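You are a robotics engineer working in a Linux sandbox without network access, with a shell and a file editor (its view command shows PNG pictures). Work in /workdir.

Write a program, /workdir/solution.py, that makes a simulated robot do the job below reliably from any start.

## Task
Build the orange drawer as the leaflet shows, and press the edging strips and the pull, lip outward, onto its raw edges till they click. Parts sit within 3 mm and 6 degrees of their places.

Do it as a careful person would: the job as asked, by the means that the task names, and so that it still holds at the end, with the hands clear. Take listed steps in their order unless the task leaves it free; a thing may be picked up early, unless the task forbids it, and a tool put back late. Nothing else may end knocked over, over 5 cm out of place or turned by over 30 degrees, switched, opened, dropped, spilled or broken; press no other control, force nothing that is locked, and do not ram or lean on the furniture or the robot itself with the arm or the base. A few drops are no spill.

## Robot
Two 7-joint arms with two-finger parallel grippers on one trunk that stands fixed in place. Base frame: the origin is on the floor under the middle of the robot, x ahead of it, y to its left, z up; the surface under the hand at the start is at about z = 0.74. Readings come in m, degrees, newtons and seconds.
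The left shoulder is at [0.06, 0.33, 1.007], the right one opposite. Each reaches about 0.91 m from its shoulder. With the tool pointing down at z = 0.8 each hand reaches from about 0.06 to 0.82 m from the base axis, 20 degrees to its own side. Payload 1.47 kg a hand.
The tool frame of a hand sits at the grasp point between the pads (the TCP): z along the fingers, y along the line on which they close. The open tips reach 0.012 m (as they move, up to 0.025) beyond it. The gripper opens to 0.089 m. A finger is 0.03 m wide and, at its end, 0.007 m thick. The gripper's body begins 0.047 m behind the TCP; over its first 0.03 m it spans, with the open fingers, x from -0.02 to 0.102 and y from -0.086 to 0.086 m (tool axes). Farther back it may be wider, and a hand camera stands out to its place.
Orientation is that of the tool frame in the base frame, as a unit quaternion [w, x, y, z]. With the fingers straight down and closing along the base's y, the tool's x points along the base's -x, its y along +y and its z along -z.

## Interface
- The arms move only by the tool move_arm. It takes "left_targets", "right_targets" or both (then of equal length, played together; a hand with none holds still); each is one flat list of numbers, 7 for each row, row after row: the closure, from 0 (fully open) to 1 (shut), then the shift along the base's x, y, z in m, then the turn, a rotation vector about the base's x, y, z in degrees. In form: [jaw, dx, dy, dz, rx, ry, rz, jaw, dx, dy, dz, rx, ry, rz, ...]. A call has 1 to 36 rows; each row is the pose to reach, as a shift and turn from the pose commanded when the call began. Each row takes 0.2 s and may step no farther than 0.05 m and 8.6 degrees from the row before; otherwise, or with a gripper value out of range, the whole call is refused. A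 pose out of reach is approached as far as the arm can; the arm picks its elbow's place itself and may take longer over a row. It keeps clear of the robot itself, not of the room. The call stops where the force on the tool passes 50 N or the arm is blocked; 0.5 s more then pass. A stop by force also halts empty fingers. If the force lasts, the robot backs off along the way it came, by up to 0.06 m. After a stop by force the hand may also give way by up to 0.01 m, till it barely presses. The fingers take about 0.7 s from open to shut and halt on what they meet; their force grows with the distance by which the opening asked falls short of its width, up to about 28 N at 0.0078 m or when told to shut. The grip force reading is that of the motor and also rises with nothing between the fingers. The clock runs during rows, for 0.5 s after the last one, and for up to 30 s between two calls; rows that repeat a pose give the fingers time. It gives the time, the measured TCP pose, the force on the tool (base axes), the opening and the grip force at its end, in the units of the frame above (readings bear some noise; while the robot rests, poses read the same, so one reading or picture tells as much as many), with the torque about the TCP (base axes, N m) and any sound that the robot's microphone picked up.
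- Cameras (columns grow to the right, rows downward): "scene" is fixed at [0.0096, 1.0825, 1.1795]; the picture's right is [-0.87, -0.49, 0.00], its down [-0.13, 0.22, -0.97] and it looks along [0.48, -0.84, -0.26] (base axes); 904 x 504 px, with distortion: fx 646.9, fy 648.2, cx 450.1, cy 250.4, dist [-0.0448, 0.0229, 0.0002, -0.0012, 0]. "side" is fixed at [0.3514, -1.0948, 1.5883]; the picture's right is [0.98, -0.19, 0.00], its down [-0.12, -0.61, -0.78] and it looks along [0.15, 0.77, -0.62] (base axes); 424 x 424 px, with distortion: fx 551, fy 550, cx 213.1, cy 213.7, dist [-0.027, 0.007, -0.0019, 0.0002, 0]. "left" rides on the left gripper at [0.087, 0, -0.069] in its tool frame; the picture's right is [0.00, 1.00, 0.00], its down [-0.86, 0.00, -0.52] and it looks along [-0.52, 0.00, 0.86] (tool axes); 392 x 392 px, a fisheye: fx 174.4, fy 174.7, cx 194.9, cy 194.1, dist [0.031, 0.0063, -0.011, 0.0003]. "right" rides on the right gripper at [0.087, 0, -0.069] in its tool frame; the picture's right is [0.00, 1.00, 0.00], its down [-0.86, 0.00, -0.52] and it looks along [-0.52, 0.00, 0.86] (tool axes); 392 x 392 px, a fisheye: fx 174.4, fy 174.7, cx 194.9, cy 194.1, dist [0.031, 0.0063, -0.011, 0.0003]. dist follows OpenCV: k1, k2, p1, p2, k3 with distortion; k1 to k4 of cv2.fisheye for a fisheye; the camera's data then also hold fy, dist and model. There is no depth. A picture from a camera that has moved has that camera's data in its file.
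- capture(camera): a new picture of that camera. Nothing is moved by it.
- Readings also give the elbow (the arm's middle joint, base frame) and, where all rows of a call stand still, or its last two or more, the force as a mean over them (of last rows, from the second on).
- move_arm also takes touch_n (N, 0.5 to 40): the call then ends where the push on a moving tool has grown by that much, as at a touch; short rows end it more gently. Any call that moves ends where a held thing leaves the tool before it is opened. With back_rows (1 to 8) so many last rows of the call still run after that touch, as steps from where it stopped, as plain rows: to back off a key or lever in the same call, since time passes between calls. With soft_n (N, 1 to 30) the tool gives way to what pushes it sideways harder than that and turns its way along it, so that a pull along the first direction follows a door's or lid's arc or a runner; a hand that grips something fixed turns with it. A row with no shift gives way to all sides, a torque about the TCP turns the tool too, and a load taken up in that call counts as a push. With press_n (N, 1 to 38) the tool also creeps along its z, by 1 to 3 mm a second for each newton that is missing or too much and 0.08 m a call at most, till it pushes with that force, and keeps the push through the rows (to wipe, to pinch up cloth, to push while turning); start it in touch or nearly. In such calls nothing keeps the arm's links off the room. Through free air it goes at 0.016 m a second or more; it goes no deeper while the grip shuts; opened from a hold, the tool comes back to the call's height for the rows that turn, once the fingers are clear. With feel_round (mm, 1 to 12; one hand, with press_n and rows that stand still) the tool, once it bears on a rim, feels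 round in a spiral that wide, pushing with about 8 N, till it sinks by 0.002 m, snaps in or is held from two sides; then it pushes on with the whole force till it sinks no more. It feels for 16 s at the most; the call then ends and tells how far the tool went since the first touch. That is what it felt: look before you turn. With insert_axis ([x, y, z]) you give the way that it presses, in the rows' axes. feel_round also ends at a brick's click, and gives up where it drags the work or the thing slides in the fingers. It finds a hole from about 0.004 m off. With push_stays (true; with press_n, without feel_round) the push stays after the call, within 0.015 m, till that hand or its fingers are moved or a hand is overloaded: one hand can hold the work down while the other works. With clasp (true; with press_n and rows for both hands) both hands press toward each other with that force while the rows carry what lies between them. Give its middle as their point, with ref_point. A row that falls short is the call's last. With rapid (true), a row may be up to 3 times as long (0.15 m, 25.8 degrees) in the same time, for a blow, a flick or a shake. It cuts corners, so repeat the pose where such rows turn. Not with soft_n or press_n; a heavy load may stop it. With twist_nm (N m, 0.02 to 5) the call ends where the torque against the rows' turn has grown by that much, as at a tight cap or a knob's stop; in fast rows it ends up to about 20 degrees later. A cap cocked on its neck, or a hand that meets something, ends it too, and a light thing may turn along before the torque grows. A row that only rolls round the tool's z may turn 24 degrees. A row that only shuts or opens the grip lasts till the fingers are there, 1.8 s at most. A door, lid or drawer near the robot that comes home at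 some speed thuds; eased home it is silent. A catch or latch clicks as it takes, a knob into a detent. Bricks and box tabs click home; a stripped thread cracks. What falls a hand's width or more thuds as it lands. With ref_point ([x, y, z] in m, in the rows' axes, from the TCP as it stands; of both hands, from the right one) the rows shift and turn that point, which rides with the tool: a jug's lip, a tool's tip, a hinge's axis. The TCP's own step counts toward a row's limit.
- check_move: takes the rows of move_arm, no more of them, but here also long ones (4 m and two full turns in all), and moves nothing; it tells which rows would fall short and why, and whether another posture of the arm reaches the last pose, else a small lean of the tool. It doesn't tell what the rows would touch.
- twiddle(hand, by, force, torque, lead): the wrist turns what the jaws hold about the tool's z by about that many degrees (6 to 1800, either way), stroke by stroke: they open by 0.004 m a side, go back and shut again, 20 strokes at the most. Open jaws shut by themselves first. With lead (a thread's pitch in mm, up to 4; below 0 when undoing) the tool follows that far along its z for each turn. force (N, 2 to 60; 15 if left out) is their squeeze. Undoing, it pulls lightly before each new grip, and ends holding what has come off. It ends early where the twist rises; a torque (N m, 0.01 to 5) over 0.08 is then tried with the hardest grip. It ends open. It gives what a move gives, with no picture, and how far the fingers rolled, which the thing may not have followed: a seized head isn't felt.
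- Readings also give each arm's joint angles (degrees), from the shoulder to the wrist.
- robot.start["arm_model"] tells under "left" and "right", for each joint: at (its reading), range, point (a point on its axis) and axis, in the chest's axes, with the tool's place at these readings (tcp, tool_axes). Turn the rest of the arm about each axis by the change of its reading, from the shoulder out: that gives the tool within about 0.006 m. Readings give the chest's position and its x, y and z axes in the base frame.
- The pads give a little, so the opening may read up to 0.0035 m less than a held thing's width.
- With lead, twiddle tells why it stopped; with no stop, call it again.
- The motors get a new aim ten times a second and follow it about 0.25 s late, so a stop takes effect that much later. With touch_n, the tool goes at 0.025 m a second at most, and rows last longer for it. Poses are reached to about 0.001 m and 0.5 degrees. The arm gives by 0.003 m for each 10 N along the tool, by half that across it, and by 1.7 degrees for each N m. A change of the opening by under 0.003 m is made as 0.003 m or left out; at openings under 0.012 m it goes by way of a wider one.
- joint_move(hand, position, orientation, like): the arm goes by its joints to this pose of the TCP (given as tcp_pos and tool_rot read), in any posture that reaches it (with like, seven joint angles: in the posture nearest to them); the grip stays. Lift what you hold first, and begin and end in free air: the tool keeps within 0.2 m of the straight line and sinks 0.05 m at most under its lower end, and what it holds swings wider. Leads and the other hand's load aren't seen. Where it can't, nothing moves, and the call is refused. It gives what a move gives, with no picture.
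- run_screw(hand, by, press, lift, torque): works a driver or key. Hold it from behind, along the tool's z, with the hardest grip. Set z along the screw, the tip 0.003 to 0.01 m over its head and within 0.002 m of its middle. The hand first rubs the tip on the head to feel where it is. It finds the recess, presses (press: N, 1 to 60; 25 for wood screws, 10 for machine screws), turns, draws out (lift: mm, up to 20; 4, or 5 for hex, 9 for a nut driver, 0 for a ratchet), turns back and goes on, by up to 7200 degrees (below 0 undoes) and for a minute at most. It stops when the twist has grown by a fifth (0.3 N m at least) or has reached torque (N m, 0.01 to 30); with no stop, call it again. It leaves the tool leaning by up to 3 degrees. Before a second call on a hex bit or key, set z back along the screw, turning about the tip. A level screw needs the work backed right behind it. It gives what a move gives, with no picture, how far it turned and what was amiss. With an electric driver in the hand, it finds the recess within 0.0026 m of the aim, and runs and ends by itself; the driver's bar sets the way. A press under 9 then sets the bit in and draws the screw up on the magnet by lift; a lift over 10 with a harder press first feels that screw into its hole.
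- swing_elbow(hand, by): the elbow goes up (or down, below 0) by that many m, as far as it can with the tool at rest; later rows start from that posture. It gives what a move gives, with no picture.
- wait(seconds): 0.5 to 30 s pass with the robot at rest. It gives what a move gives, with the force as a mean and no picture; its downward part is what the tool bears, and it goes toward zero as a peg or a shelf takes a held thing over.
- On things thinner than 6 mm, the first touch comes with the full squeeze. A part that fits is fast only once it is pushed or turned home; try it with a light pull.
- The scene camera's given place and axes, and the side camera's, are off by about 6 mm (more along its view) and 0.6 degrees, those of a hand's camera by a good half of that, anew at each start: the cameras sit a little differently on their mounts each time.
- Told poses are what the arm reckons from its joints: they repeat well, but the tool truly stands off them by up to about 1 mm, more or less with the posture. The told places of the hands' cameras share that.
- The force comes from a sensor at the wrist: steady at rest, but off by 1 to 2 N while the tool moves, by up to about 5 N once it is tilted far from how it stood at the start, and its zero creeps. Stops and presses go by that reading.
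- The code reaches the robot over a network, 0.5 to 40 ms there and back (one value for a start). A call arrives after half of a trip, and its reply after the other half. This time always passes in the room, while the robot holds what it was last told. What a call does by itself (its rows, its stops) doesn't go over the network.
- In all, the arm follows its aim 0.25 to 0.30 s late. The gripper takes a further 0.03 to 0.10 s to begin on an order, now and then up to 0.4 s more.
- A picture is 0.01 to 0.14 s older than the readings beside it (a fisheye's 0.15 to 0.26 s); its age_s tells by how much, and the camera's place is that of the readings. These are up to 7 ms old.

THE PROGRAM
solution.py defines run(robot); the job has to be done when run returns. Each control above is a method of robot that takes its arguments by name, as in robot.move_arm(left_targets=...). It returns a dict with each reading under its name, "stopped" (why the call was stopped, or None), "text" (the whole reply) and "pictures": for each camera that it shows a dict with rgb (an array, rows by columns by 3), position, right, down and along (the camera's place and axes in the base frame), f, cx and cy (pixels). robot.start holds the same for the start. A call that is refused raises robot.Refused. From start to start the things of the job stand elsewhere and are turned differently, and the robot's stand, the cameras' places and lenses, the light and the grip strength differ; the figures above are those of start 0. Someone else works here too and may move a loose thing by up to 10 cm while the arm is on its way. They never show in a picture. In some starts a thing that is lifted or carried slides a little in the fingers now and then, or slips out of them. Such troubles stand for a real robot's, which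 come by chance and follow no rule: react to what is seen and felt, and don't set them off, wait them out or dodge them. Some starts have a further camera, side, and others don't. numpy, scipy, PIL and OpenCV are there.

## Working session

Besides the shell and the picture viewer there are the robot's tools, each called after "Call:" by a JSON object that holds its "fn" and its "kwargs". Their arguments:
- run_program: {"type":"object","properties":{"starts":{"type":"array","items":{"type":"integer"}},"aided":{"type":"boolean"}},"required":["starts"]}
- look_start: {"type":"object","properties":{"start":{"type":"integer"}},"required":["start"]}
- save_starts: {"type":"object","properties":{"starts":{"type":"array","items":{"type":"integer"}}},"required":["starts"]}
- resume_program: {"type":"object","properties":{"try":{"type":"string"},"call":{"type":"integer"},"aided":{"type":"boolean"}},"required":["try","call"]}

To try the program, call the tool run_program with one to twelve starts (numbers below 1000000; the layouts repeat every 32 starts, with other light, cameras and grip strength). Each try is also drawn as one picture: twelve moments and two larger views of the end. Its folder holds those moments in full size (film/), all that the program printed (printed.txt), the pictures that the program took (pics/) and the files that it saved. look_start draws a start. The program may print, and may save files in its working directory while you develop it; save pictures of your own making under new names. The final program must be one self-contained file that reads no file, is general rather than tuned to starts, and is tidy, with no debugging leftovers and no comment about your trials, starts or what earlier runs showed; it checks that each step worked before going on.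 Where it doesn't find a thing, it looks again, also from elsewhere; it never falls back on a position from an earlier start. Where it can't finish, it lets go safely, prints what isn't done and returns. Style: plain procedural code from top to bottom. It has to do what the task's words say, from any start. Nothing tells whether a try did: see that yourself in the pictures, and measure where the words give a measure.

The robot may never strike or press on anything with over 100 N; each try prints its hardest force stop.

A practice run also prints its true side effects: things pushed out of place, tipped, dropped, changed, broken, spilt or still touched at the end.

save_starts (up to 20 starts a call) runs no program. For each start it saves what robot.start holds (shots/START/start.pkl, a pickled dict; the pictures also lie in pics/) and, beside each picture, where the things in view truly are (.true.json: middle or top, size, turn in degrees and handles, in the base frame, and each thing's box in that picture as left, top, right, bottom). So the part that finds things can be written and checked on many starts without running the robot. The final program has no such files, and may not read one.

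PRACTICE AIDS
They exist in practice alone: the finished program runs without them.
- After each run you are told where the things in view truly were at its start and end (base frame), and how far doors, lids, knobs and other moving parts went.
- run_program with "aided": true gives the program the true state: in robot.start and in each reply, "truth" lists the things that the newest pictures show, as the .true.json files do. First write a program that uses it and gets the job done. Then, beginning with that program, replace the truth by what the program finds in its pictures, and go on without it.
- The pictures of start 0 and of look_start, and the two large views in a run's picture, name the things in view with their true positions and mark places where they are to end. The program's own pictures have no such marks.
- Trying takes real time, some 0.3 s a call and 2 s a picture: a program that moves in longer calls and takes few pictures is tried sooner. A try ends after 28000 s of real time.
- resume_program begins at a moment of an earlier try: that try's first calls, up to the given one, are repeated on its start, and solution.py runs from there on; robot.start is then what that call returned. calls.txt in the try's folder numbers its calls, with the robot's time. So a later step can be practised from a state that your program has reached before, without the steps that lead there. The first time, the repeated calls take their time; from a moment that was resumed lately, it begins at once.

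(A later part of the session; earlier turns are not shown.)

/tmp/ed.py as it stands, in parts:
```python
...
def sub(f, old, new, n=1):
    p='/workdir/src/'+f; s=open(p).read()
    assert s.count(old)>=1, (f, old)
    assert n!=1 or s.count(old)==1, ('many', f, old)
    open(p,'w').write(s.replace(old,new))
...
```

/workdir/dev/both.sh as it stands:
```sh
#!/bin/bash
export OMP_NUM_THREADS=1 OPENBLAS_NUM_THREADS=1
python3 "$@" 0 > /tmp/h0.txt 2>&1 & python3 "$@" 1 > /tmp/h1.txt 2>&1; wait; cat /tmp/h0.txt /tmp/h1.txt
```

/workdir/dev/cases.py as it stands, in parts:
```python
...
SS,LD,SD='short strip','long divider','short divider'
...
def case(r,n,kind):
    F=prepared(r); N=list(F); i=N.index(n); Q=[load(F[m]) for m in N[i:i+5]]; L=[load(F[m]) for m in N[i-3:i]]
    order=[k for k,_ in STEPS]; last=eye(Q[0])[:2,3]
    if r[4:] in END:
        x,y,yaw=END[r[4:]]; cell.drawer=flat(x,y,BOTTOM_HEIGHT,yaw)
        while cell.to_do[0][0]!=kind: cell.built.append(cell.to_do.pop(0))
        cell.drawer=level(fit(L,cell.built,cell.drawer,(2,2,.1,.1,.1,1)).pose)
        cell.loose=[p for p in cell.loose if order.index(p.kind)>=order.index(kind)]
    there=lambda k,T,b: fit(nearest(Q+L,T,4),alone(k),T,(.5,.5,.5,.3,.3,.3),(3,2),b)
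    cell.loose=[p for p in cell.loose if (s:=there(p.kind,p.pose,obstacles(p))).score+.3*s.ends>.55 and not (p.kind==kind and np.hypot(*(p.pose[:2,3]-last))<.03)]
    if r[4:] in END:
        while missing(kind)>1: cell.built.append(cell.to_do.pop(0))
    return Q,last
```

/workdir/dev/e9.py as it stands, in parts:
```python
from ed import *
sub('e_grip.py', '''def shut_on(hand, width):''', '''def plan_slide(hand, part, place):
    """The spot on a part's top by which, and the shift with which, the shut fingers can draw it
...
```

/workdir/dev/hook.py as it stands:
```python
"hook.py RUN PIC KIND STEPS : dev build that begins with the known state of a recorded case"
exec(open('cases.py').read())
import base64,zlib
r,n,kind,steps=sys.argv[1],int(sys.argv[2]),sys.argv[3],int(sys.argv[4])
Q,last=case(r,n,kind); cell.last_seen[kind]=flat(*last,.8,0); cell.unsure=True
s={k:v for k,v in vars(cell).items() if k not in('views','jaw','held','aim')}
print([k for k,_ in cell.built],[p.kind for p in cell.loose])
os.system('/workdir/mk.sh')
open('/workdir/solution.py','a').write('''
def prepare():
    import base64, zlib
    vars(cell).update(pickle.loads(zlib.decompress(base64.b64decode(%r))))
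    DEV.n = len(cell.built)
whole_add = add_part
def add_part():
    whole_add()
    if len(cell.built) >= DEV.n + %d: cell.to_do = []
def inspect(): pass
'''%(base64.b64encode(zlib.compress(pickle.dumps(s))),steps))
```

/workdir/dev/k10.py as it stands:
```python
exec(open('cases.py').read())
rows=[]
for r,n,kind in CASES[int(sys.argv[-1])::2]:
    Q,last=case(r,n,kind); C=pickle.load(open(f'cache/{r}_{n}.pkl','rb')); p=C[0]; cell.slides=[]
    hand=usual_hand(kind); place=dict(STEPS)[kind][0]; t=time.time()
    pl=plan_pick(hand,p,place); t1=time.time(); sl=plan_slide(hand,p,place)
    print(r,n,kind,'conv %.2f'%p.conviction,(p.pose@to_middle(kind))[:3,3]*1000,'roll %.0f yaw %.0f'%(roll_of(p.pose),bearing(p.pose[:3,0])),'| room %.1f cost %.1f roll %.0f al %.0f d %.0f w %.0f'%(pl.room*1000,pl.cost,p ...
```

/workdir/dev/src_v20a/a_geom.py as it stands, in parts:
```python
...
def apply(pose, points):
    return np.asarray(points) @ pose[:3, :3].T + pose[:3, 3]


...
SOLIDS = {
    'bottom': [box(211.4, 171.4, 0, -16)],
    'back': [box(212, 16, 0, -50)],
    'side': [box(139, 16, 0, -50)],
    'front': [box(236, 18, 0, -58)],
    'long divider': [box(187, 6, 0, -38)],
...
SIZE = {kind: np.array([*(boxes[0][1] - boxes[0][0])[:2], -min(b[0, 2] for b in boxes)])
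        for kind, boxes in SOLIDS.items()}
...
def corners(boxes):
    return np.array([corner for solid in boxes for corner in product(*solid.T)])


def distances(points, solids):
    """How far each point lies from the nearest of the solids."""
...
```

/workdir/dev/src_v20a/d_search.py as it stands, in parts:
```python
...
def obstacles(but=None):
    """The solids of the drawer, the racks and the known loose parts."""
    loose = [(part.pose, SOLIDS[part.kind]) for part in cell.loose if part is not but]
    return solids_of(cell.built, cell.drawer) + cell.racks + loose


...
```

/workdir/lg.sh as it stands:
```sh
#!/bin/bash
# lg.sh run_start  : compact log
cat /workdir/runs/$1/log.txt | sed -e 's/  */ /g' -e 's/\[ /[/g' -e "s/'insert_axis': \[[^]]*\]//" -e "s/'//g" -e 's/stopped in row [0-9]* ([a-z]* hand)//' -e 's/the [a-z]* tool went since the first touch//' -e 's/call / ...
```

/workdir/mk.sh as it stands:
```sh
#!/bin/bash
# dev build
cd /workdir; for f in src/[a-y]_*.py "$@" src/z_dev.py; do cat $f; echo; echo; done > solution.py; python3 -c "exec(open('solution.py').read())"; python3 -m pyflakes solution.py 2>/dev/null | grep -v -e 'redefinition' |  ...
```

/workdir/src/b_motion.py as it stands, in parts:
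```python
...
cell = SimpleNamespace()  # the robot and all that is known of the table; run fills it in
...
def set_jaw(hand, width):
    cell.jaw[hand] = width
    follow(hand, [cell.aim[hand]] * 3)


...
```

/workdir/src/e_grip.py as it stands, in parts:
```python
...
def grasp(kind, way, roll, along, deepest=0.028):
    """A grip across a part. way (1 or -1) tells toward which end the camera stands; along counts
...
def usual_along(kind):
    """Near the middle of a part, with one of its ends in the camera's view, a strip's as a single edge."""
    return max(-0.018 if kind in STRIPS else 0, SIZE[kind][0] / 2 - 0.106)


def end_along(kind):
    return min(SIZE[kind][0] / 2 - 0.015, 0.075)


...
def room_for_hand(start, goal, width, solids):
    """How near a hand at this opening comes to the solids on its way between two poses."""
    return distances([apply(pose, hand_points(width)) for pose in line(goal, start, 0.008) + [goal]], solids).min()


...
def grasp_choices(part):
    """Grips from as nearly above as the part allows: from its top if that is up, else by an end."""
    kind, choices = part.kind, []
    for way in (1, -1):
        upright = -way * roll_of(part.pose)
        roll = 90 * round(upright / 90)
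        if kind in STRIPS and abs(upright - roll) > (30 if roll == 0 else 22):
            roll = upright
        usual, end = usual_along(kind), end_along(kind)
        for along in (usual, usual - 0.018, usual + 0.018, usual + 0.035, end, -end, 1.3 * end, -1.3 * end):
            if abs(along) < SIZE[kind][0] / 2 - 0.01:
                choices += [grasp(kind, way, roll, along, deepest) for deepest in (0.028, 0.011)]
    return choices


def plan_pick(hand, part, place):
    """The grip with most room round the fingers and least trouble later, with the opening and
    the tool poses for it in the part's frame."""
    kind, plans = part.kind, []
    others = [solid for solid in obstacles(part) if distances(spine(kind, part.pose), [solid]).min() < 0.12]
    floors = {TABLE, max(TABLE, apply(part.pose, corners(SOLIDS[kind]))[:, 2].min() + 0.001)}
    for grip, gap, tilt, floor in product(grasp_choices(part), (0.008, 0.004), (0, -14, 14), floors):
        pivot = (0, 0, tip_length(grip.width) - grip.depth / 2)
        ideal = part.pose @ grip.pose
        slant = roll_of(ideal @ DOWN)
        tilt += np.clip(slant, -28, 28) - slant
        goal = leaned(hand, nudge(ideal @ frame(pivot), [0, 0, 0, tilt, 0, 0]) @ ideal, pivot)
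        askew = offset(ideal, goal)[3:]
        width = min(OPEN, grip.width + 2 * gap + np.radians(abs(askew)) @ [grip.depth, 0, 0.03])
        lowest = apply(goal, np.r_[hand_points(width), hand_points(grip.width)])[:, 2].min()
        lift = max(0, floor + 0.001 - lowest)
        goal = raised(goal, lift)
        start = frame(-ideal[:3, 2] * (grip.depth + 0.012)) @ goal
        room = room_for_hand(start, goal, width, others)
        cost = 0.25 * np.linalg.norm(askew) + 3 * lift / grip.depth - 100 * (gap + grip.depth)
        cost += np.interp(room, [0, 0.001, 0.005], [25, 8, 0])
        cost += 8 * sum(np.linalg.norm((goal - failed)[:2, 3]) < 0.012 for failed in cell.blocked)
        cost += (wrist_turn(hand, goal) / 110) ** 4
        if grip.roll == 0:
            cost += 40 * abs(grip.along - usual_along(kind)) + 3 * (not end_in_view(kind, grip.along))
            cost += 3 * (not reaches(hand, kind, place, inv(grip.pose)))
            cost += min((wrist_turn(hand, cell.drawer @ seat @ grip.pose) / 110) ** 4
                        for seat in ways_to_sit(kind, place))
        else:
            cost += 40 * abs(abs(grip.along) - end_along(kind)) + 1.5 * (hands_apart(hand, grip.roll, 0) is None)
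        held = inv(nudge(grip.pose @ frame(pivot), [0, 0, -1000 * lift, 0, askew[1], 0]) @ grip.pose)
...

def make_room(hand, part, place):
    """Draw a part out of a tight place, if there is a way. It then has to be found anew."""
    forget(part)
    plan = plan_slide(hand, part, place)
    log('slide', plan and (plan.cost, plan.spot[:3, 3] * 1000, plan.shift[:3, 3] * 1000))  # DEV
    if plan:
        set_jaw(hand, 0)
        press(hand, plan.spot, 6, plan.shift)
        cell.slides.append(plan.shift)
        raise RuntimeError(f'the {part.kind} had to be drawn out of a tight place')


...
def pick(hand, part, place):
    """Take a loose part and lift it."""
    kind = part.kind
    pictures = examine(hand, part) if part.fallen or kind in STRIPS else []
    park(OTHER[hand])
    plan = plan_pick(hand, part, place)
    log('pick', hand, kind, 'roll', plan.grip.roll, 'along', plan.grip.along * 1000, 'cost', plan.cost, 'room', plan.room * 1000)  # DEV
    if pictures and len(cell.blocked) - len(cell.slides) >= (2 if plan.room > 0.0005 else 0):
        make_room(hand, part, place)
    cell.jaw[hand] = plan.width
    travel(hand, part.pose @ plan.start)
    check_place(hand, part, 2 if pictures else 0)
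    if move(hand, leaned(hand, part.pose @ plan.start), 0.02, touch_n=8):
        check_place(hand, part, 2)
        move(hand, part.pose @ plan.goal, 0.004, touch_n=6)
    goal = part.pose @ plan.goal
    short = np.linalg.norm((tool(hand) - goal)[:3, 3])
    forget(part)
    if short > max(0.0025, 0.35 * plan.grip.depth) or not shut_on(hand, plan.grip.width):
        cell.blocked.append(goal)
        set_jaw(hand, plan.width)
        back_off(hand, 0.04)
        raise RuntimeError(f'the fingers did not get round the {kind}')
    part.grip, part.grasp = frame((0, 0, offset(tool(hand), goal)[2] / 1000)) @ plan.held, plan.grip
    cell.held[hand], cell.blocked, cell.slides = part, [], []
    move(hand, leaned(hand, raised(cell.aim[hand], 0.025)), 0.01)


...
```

```bash
cd /workdir && ./lg.sh 022_start118 | cut -c1-200 | head -60
```

```text
[6 p2] drawer [506.81 106.88 756.11 -0.28 -0.09 -78.28] [0.24 0.39 0.67 0.67 0.67 0.4 0.25 0.17 0.19 0.2 0.23 0.2 ]
[16 p7] stray long divider 4 120/81/78(667,-216,778 r30 m33)
[26 p12] examined long divider 0.8 0.7 roll 28.91 margin 36
[26 p12] conviction 1.15
[36 p17] examined long divider 0.8 0.74 roll 28.71 margin 41
[36 p17] pick right long divider roll 0 along 0 cost -2.07 room 9.46
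[38 p18] checked 0.77 0.8 [-1.67 -0.07 -0.34 0.05 -0.03 0.28]
[39 p18] right {touch_n: 8} [640.8 -217.6 826.3] [0.0, -0.3, 0.5] [0.01, 0.02, 0.06] 22.8 
[40 p19] checked 0.77 0.71 [-0.52 0.23 -0.37 -0.04 -0.12 0.26]
[41 p19] right {touch_n: 6} [654.8 -217.7 800.1] [-0.2, -0.4, 0.5] [0.04, -0.02, 0.06] 22.8 
[42 p19] gripped 13.9 of 6.0 [-4.9 -0.9 2.7] [0.01, 0.18, 0.06]
[44 p19] TROUBLE the fingers did not get round the long divider
[50 p22] drawer [506.59 107.57 756.86 0.1 -0.16 -78.19] [0.28 0.38 0.77 0.77 0.77 0.41 0.25 0.16 0.14 0.14 0.26 0.24]
[60 p27] stray long divider 4 118/79/77(667,-216,779 r-30 m32)
[70 p32] examined long divider 0.76 0.64 roll -28.72 margin 33
[70 p32] conviction 1.08
[80 p37] examined long divider 0.79 0.67 roll -28.76 margin 36
[80 p37] pick right long divider roll 0 along 18.0 cost -1.37 room 9.23
[82 p38] checked 0.72 0.67 [1.37 -0.61 0.18 -0.05 -0.02 0.13]
[83 p38] right {touch_n: 8} [640.2 -199.6 826.2] [0.1, 0.0, 0.8] [0.0, 0.05, 0.05] 22.3 
[84 p39] checked 0.74 0.67 [0.65 -0.37 0.06 -0.04 0.02 0.02]
[85 p39] right {touch_n: 6} [654.3 -199.3 800.4] [0.1, -0.4, 0.8] [0.04, 0.03, 0.06] 22.3 
[86 p39] gripped 13.9 of 6.0 [-3.5 -1.3 2.3] [0.01, 0.15, 0.08]
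[88 p39] TROUBLE the fingers did not get round the long divider
[94 p42] drawer [506.74 106.79 756.3 0.05 0.28 -78.36] [0.25 0.38 0.75 0.75 0.75 0.39 0.26 0.19 0.15 0.17 0.24 0.24]
[104 p47] stray long divider 4 112/77/70(667,-216,779 r-29 m26)
[114 p52] examined long divider 0.75 0.64 roll -28.43 margin 27
[114 p52] conviction 1.07
[124 p57] examined long divider 0.72 0.61 roll -28.22 margin 35
[124 p57] pick right long divider roll 0 along -18.0 cost -1.45 room 8.53
[124 p57] slide (np.float64(-1.3321343535419854), array([657.88, -216.15, 794.32]), array([0.02, 30. , 0. ]))
[127 p57] right {touch_n: 4} [657.9 -216. 810.1] [0.3, 0.0, 0.7] [-0.01, 0.01, 0.03] 0.0 
[128 p57] TROUBLE the long divider had to be drawn out of a tight place
[134 p60] drawer [506.7 107.22 756.6 0.21 0.21 -78.18] [0.28 0.39 0.77 0.77 0.77 0.4 0.26 0.21 0.21 0.22 0.19 0.2 ]
[144 p65] stray long divider 4 105/67/77(677,-215,774 r-52 m30)
[154 p70] examined long divider 0.63 0.61 roll -51.33 margin 31
[154 p70] conviction 0.93
[164 p75] examined long divider 0.61 0.62 roll -51.67 margin 26
[164 p75] pick right long divider roll 90 along -75.0 cost 3.76 room 7.06
[166 p76] checked 0.68 0.81 [-0.97 0.27 -0.99 -0.02 0.13 -0.02]
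[167 p76] right {touch_n: 8} [694.8 -292.3 807.8] [0.4, 0.1, 0.8] [-0.01, 0.0, 0.03] 48.7 
[168 p77] checked 0.77 0.79 [-0.24 0.2 -0.7 -0. 0.03 0.01]
[169 p77] right {touch_n: 6} [682.6 -291.5 792.5] [0.5, 0.2, 0.6] [-0.02, 0.01, 0.04] 48.7 
[170 p77] gripped 13.2 of 38.0 [-25.7 -3.5 15. ] [0.17, 0.45, 0.25]
[172 p77] TROUBLE the fingers did not get round the long divider
[178 p80] drawer [506.72 106.91 756.78 0.07 0.33 -78.28] [0.28 0.37 0.8 0.8 0.8 0.4 0.25 0.17 0.21 0.23 0.2 0.21]
[188 p85] stray long divider 1 108/73/71(668,-215,780 r-1 m26)
[198 p90] examined long divider 0.67 0.63 roll 0.62 margin 15
[198 p90] conviction 0.99
[208 p95] examined long divider 0.75 0.79 roll 0.64 margin 28
[208 p95] pick right long divider roll 0 along 0 cost -2.26 room 21.51
[208 p95] slide (np.float64(-1.3504827683758727), array([667.63, -216.62, 798.55]), array([30. , -0.36, 0. ]))
[211 p95] right {touch_n: 4} [668.3 -216.3 823.3] [0.4, 0.0, 1.2] [0.01, 0.05, 0.03] 0.0 : TOUCH
[212 p95] right {press_n: 6, } [695. -217. 815.8] [0.5, 0.2, 0.9] [-0.03, 0.06, 0.04] 0.0 
[213 p95] TROUBLE the long divider had to be drawn out of a tight place
[219 p98] drawer [506.52 107.22 757.12 -0.05 -0. -78.21] [0.25 0.37 0.82 0.82 0.81 0.41 0.26 0.15 0.16 0.15 0.24 0.26]
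[229 p103] stray long divider 0 103/71/64(682,-215,763 r88 m41)
[239 p108] examined long divider 0.69 0.54 roll 89.04 margin 38
[239 p108] conviction 0.96
[249 p113] examined long divider 0.73 0.59 roll 89.33 margin 44
```

```bash
cd /workdir && ls runs/022_start118/pics | grep png | sed 's/.png//' | tr '\n' ' ' | cut -c1-700
```

```text
279_right 281_right 283_right 285_right 287_right 289_right 291_right 293_right 295_right 298_right 300_right 302_right 304_right 306_right 308_right 310_right 312_right 314_right 316_right 319_right 321_right 327_right 329_right 331_right 333_right 336_right 338_right 340_right 342_right 345_right 347_right 349_right 351_right 353_right 355_right 357_right 359_right 361_right 363_right 366_right 368_right 374_right 376_right 378_right 380_right 382_right 384_right 387_right 389_right 392_right 394_right 396_right 398_right 400_right 402_right 404_right 406_right 408_right 410_right 417_right 419_right 421_right 423_right 425_right 427_right 429_right 431_right 434_right 436_right 438_right 
```

```bash
cd /workdir/dev && python3 - <<'EOF'
import cv2, glob, numpy as np
ims=[]
for n in (308,310,312,316,319,321):
    im=cv2.imread(glob.glob(f'/workdir/runs/022_start118/pics/{n}_*.png')[0])[20:320,46:346]
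    im=cv2.resize(im,(540,540),interpolation=cv2.INTER_CUBIC); cv2.putText(im,str(n),(5,20),0,.6,(0,255,255),2); ims.append(im)
cv2.imwrite('/workdir/v/a.png',np.vstack([np.hstack(ims[:3]),np.hstack(ims[3:])]))
EOF
cd ..; ./lg.sh 022_start118 | cut -c1-200 | sed -n '61,200p' | grep -v -e drawer -e examined -e conviction -e checked
```

```text
[249 p113] pick right long divider roll 90 along -75.0 cost 0.56 room 5.17
[253 p114] right {touch_n: 8} [681.7 -142. 807.1] [0.2, 0.0, 1.1] [0.0, 0.01, 0.06] 54.0 
[255 p115] right {touch_n: 6} [682.3 -141.6 786.3] [0.3, 0.0, 0.9] [-0.02, 0.03, 0.06] 54.0 
[256 p115] gripped 5.5 of 38.0 [-42.8 -6.9 17.6] [-0.47, 1.08, -0.35]
[258 p115] TROUBLE the fingers did not get round the long divider
[274 p123] stray long divider 4 112/79/66(714,-210,763 r-87 m51)
[294 p133] pick right long divider roll 90 along -75.0 cost 6.8 room 1.24
[294 p133] slide (np.float64(0.6292597389164514), array([719.01, -209.36, 765.58]), array([-0.31, -60. , 0. ]))
[297 p133] right {touch_n: 6} [719.4 -209.9 818.1] [0.3, 0.0, 1.3] [-0.01, 0.03, 0.05] 0.0 
[298 p133] right {touch_n: 4} [719.6 -209.7 789.6] [0.2, 0.1, 1.8] [-0.02, 0.03, 0.05] 0.0 : TOUCH
[299 p133] right {press_n: 6, } [718.4 -269.8 789.7] [1.0, 2.0, 5.6] [0.02, 0.03, 0.03] 0.0 
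[300 p133] TROUBLE the long divider had to be drawn out of a tight place
[316 p141] stray long divider 4 113/80/65(716,-225,764 r88 m42)
[317 p141] SHORT right [-157.0, -58.1, 142.9, 53.4, 31.9, 76.9, -96.7] [-0.53 -0.49 0.6 0.08 0.24 0.17]
[320 p141] UNWIND right [2.2, 19.8, 4.6, 72.9, -1.4, 87.4, -83.7] [0.22 -0.02 0. -0. 0.16 -0.16]
[340 p151] pick right long divider roll 90 along 75.0 cost 6.43 room 1.24
[344 p152] right {touch_n: 8} [716.1 -301.1 803.2] [0.4, -0.1, 1.3] [0.01, 0.05, 0.06] 54.0 
[346 p153] right {touch_n: 6} [715.6 -300.4 782.5] [0.3, 0.1, 1.2] [-0.02, 0.01, 0.05] 54.0 
[347 p153] gripped 43.9 of 38.0 [4.5 0.2 0.8] [-0.04, -0.08, -0.05]
[349 p153] TROUBLE the fingers did not get round the long divider
[365 p161] stray long divider 0 121/81/79(715,-226,763 r89 m44)
[385 p171] pick right long divider roll 90 along -75.0 cost 7.72 room 1.48
[385 p171] slide (np.float64(-0.2165693882266151), array([719.08, -226. , 765.98]), array([-26.09, -14.81, 0. ]))
[388 p171] right {touch_n: 6} [719.2 -225.5 818.1] [0.2, -0.3, 1.6] [0.04, 0.01, 0.07] 0.0 
[389 p171] right {touch_n: 4} [718.9 -225.7 789.7] [0.2, -0.1, 2.2] [0.01, 0.01, 0.06] 0.0 : TOUCH
[390 p171] right {press_n: 6, } [693.6 -240.3 789.7] [1.8, 0.7, 4.6] [0.0, 0.04, 0.07] 0.0 
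[391 p171] TROUBLE the long divider had to be drawn out of a tight place
[394 p171] END 9
[394 p171] real time 1930.72 cpu 670.16
```

View /workdir/v/a.png

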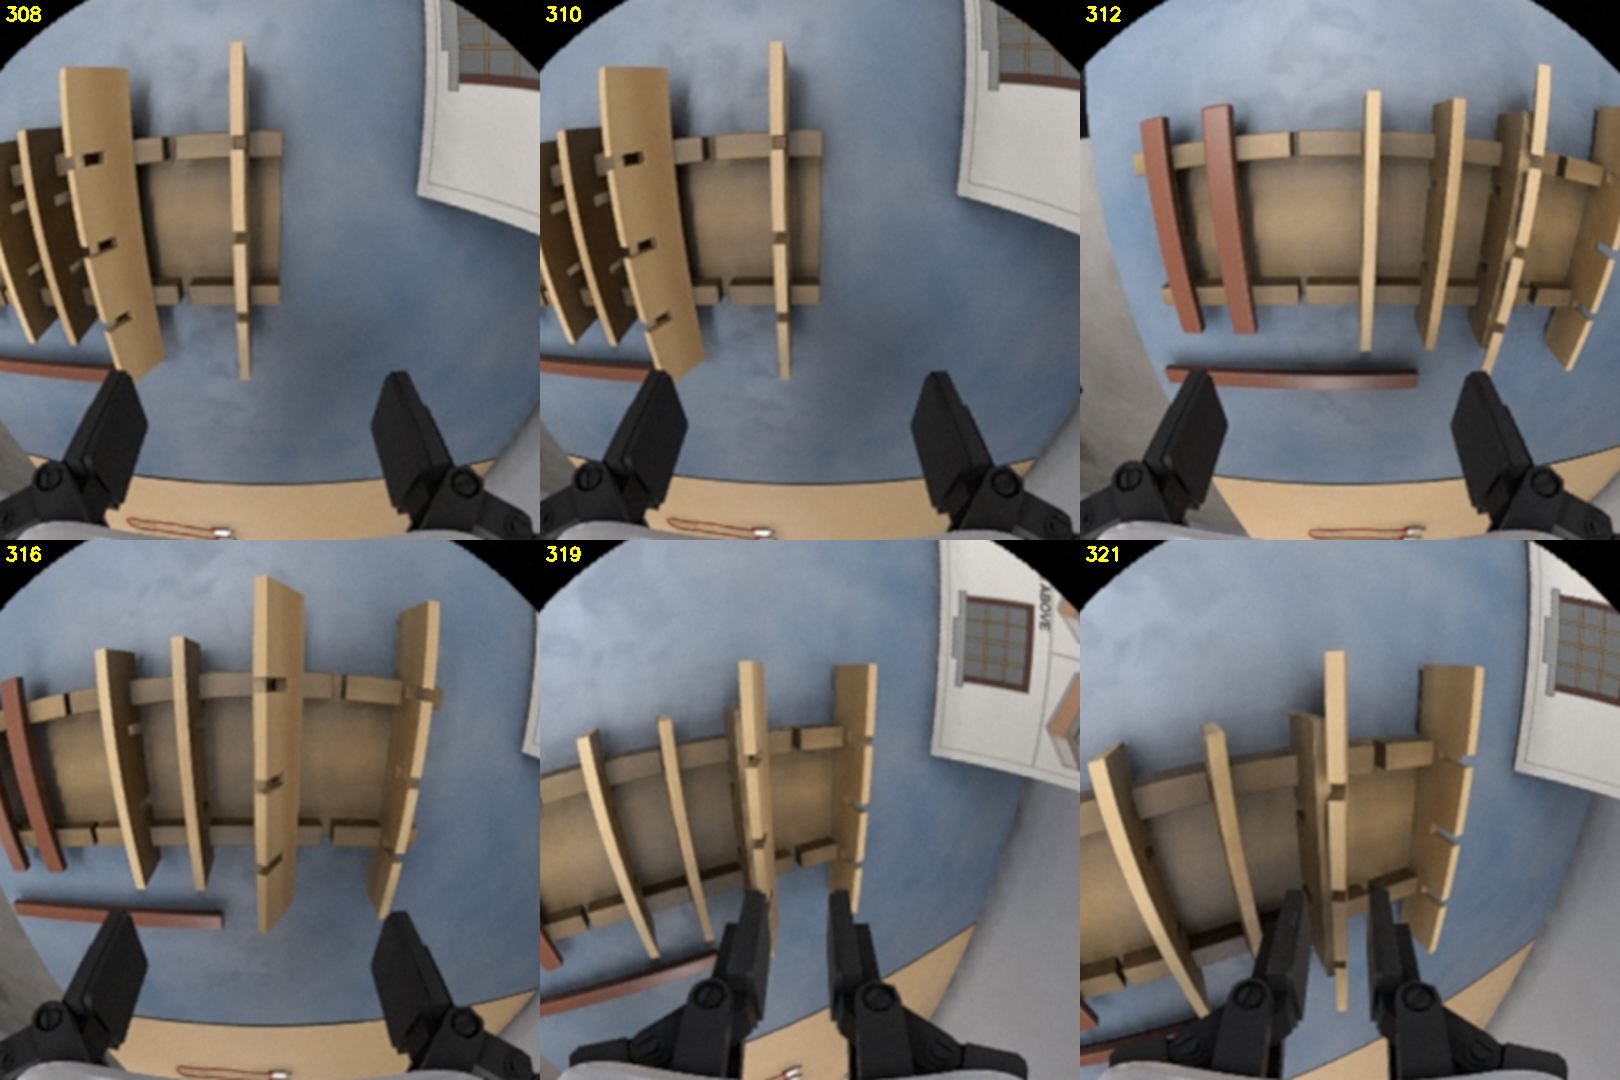

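```bash
cd /workdir/dev && python3 - <<'EOF'
from ed import *
sub('e_grip.py', '''        room = room_for_hand(start, goal, width, others)
        cost = 0.25''', '''        room = room_for_hand(start, goal, width, others)
        shutting = min(room_for_hand(goal, goal, between, others) for between in np.arange(grip.width, width, 0.005))
        cost = 0.25''')
sub('e_grip.py', '''        cost += np.interp(room, [0, 0.001, 0.005], [25, 8, 0])
        cost += 8 * sum(np.linalg.norm((goal - failed)[:2, 3]) < 0.012 for failed in cell.blocked)
''', '''        cost += np.interp(room, [0, 0.001, 0.005], [25, 8, 0]) + np.interp(shutting, [0, 0.001], [20, 0])
        cost += sum(4 + 8 * (np.linalg.norm((goal - failed)[:2, 3]) < 0.012) for failed in failures)
''')
sub('e_grip.py', '''    for grip, gap, tilt, floor in product(''', '''    failures = [goal for goal, points in cell.blocked if distances(points, [(part.pose, SOLIDS[kind])]).max() < 0.004]
    for grip, gap, tilt, floor in product(''')
sub('e_grip.py', "cell.blocked.append(goal)", "cell.blocked.append((goal, apply(part.pose, corners(SOLIDS[kind]))))")
sub('e_grip.py', '''        usual, end = usual_along(kind), end_along(kind)
        for along in (usual, usual - 0.018, usual + 0.018, usual + 0.035, end, -end, 1.3 * end, -1.3 * end):
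            if abs(along) < SIZE[kind][0] / 2 - 0.01:
                choices += [grasp(kind, way, roll, along, deepest) for deepest in (0.028, 0.011)]
''', '''        usual, end, very_end = usual_along(kind), end_along(kind), min(SIZE[kind][0] / 2 - 0.003, 0.0975)
        for along in (usual, usual - 0.018, usual + 0.018, usual + 0.035, end, -end, very_end, -very_end):
            choices += [grasp(kind, way, roll, along, deepest) for deepest in (0.028, 0.011)]
''')
sub('e_grip.py', '''    if pictures and len(cell.blocked) - len(cell.slides) >= (2 if plan.room > 0.0005 else 0):
        make_room(hand, part, place)
''', '''    if pictures and plan.cost > 6:
        make_room(hand, part, place, plan.cost - 5)
''')
sub('e_grip.py', '''def make_room(hand, part, place):
    """Draw a part out of a tight place, if there is a way. It then has to be found anew."""''', '''def make_room(hand, part, place, worth):
    """Draw a part out of a tight place, if a way costs less than it is worth. It then has to be found anew."""''')
sub('e_grip.py', '''    if plan:
        set_jaw(hand, 0)''', '''    if plan and plan.cost < worth:
        set_jaw(hand, 0)''')
s=open('cases.py').read()
s=s.replace("if (s:=there(p.kind,p.pose,obstacles(p))).score+.3*s.ends>.55 and","if ((s:=there(p.kind,p.pose,obstacles(p))).score+.3*s.ends>.55 or r=='020_118' and p.kind==SD) and")
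open('cases.py','w').write(s)
EOF
./both.sh k10.py | sed 's/array//g; s/  */ /g; s/conv.*yaw//'; ./both.sh k9.py
```

```text
019_101 96 short strip  56 | room 23.7 cost -1.1 roll 44 al -54 d 18 w 33 | ('-0.2', ([465.81, -67.19, 758.91]), ([-13.35, 26.87])) 2+53s
019_104 510 short strip  -63 | room 70.9 cost -0.4 roll -90 al 54 d 17 w 31 | ('0.2', ([ 452.2 , -369.23, 755.18]), ([-29.96, 1.63])) 1+13s
020_112 229 long divider  -8 | room 8.0 cost -0.3 roll 180 al -75 d 11 w 23 | ('0.6', ([501.81, -25.81, 836.69]), ([29.74, -3.96])) 2+29s
020_113 543 short strip  111 | room 6.7 cost 5.4 roll 0 al -18 d 6 w 31 | ('0.6', ([426.95, 30.31, 812.98]), ([-55.83, -21.99])) 2+14s
020_114 145 back  90 | room 0.0 cost 42.5 roll -90 al 75 d 18 w 66 | ('-1.3', ([442.13, 413.49, 777.09]), ([-30. , 0.16])) 2+33s
020_116 560 short strip  -85 | room 14.6 cost -0.1 roll 41 al -66 d 18 w 33 | ('1.3', ([385.56, 47.76, 756.57]), ([-29.88, -2.69])) 2+26s
020_117 556 short strip  9 | room 9.4 cost -1.4 roll 0 al -18 d 6 w 31 | ('-0.5', ([618.7 , -65.12, 820.79]), ([ 4.71, -29.63])) 2+9s
020_119 458 short strip  -85 | room 7.7 cost -1.9 roll -180 al -54 d 17 w 31 | ('-1.0', ([634.84, 14.5 , 756.97]), ([ 27.15, -12.76])) 2+32s
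020_121 547 pull  83 | room 6.0 cost 2.5 roll -90 al 46 d 18 w 35 | ('-0.7', ([374.97, 328.42, 769.4 ]), ([29.78, -3.59])) 2+29s
019_102 277 long divider  -90 | room 10.7 cost -2.2 roll 0 al 0 d 18 w 22 | ('-1.4', ([ 649.31, -265.88, 784.22]), ([-0.13, 30. ])) 3+45s
019_108 437 long strip  91 | room 5.2 cost -0.3 roll 42 al -75 d 11 w 33 | ('0.6', ([641.62, 70.16, 822.78]), ([-15.35, 25.77])) 3+66s
020_112 409 short divider  90 | room 18.9 cost -2.3 roll 0 al 0 d 18 w 22 | ('-1.4', ([ 560.34, -216.36, 783.9 ]), ([-30. , -0.17])) 2+10s
020_114 93 back  83 | room 30.3 cost -2.2 roll -90 al 75 d 18 w 66 | ('-0.4', ([715.14, 221.13, 771.16]), ([-59.61, 6.8 ])) 2+3s
020_115 586 pull  -85 | room 6.0 cost -1.0 roll 37 al 75 d 18 w 34 | ('-0.1', ([450.13, 260.49, 785.2 ]), ([-12.51, -27.27])) 2+53s
020_117 479 short strip  -89 | room 5.6 cost -0.8 roll 0 al -18 d 6 w 23 | ('-0.3', ([ 453.7 , -213.47, 770.27]), ([14.57, 26.22])) 2+31s
020_118 273 long divider  90 | room 6.4 cost 5.0 roll 0 al -90 d 18 w 23 | ('-0.5', ([ 657.53, -213.32, 796.43]), ([30. , 0.01])) 2+29s
020_119 561 short strip  81 | room 30.5 cost -2.1 roll 90 al 54 d 17 w 31 | ('-1.2', ([ 368.16, -110.07, 756.3 ]), ([-23.37, 18.81])) 2+24s
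Still running in the background as job /tmp/bash_jobs.1000/4299a1c04f9e (pid 8896).
```

```bash
tail -24 /tmp/bash_jobs.1000/4299a1c04f9e/stdout; cd /workdir/dev; python3 hook.py 020_118 273 'long divider' 1
```

```text
100 25s 66 71 drag 0 unreach 0
102 26s 42 36 drag 75 unreach 0
104 23s 68 52 drag 0 unreach 0
106 27s 69 72 drag 175 unreach 0
108 30s 80 66 drag 0 unreach 0
110 28s 70 76 drag 0 unreach 0
112 28s 72 68 drag 0 unreach 0
114 27s 65 71 drag 0 unreach 0
116 25s 74 77 drag 55 unreach 0
118 28s 45 67 drag 125 unreach 0
120 28s 67 69 drag 55 unreach 0
122 25s 68 56 drag 205 unreach 0
101 27s 48 67 drag 125 unreach 0
103 23s 64 60 drag 0 unreach 0
105 24s 38 53 drag 100 unreach 0
107 25s 66 73 drag 100 unreach 0
109 26s 70 68 drag 0 unreach 0
111 27s 64 55 drag 20 unreach 0
113 27s 69 68 drag 90 unreach 0
115 28s 64 45 drag 85 unreach 0
117 27s 79 69 drag 25 unreach 0
119 29s 67 70 drag 0 unreach 0
121 27s 94 70 drag 0 unreach 0
123 26s 69 66 drag 65 unreach 0
['bottom', 'back', 'side', 'side', 'front'] ['long divider', 'short divider', 'short divider', 'short divider', 'short strip', 'short strip', 'pull']
```

Call:
{"fn": "resume_program", "kwargs": {"try": "020_start118", "call": 242}}

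```text
start 118: the program ran to its end; ended at 616 s after 92 calls; force stops 0; side effects: none; picture: runs/023_start118/film.png
truly, at the start (base frame, m): drawer bottom middle [0.627, 0.108, 0.753], turned -79.0 degrees; orange drawer front middle [0.804, 0.221, 0.769], turned -89.0 degrees; long drawer back middle [0.676, 0.46, 0.769], turned 95.0 degrees; slotted drawer side middle [0.663, 0.279, 0.765], turned 15.0 degrees; slotted drawer side middle [0.515, 0.365, 0.771], turned -90.0 degrees; long divider middle [0.699, -0.215, 0.765], turned -90.0 degrees; long divider middle [0.738, -0.215, 0.765], turned -90.0 degrees; short divider middle [0.582, -0.215, 0.765], turned -90.0 degrees; short divider middle [0.621, -0.215, 0.765], turned -90.0 degrees; short divider middle [0.66, -0.215, 0.765], turned -90.0 degrees; short edging strip middle [0.465, -0.215, 0.761], turned -90.0 degrees; short edging strip middle [0.504, -0.215, 0.761], turned -90.0 degrees; long edging strip middle [0.447, -0.008, 0.747], turned 72.0 degrees; edge pull strip middle [0.459, 0.365, 0.761], turned -90.0 degrees
truly, at the end (base frame, m): drawer bottom middle [0.506, 0.107, 0.753], turned -78.0 degrees; orange drawer front middle [0.429, 0.091, 0.785], turned -78.0 degrees; long drawer back middle [0.583, 0.123, 0.781], turned -78.0 degrees; slotted drawer side middle [0.486, 0.203, 0.781], turned -169.0 degrees; slotted drawer side middle [0.526, 0.011, 0.781], turned 12.0 degrees; long divider middle [0.529, 0.112, 0.775], turned -78.0 degrees; long divider middle [0.738, -0.215, 0.765], turned -90.0 degrees; short divider middle [0.582, -0.215, 0.765], turned -90.0 degrees; short divider middle [0.621, -0.215, 0.765], turned -90.0 degrees; short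 divider middle [0.659, -0.215, 0.765], turned -90.0 degrees; short edging strip middle [0.465, -0.215, 0.761], turned -90.0 degrees; short edging strip middle [0.504, -0.215, 0.761], turned -90.0 degrees; long edging strip middle [0.52, -0.34, 0.747], turned 0.0 degrees; edge pull strip middle [0.459, 0.365, 0.761], turned -90.0 degrees
The drawer is built.
```

```bash
cd /workdir && ./lg.sh 023_start118 | cut -c1-160 | grep -v touch_n | head -40; ./mk.sh
```

```text
[6 p2] drawer [506.72 107.36 756.63 0.03 0.04 -78.21] [0.25 0.38 0.77 0.77 0.76 0.4 0.26 0.14 0.15 0.14 0.24 0.24]
[16 p7] stray long divider 4 120/81/79(667,-217,778 r30 m31)
[26 p12] examined long divider 0.8 0.7 roll 28.98 margin 28
[26 p12] conviction 1.15
[36 p17] examined long divider 0.79 0.69 roll 28.9 margin 33
[36 p17] pick right long divider roll 0 along -90.5 cost 4.78 room 8.86
[38 p18] checked 0.79 0.77 [0.28 -0.6 -0.76 0. 0.01 0.16]
[40 p19] checked 0.81 0.77 [-1.48 -0.24 -0.06 -0.02 0.03 0.31]
[42 p19] gripped 6.0 of 6.0 [0.1 -0.4 0.6] [0.04, -0.01, 0.06]
[43 p19] hand over right long divider [-0. 0. -90.5 18.57] to -180 75.0
[47 p21] held 0.73 0.71 [0.24 0.53 1.62 0.23 -4.32 -0.1 ]
[50 p23] held 0.68 0.73 [0.04 0.27 -0.09 0.19 0.25 -0.24]
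[52 p23] gripped 6.0 of 6.0 [-0.5 0.3 0.6] [0.02, 0.03, 0.05]
[55 p23] hand over left long divider [180. -0. 75. 19.4] to 0 0
[59 p25] held 0.79 0.76 [-0.05 0.17 -1.14 0.07 0.11 0.23]
[62 p27] held 0.72 0.71 [-0.26 -0.21 0.4 0.05 -0.02 -0.23]
[64 p27] gripped 6.0 of 6.0 [-0.8 -1.5 -0.6] [0.08, 0.02, -0.03]
[69 p28] held 0.74 0.63 [0.69 0.22 -0.35 -0.02 0.16 -0.1 ]
[69 p28] drawer 0.84 0.83 [1.33 -0.56 -0.29 -0.32]
[72 p29] held 0.74 0.55 [-0.22 -0.03 0.18 0.02 -0.19 0. ]
[72 p29] drawer 0.8 0.82 [-0.2 0.77 1.03 0.05]
[73 p29] stage 54.0 False [0.08 0.08 0.33 -0.14]
[74 p29] stage 40.0 False [0.1 0.18 0.33 -0.14]
[75 p29] stage 6.0 False [-0.19 -0.27 0.23 -0.14]
[76 p29] pushed -1.07 False
[80 p30] drawer 0.83 0.84 [0.21 -0.38 -0.74 0.04]
[84 p30] right {press_n: 10, } [518.4 165.5 817.3] [0.3, 0.4, 10.4] [-0.09, -0.03, 0.03] 0.0 
[88 p30] right {press_n: 10, } [541.5 56.3 817.3] [0.9, -0.5, 10.0] [-0.07, 0.0, 0.04] 0.0 
[89 p30] PRESSED long divider [-1.09 -1.07] False
[92 p30] END 0
[92 p30] real time 252.8 cpu 59.13
```

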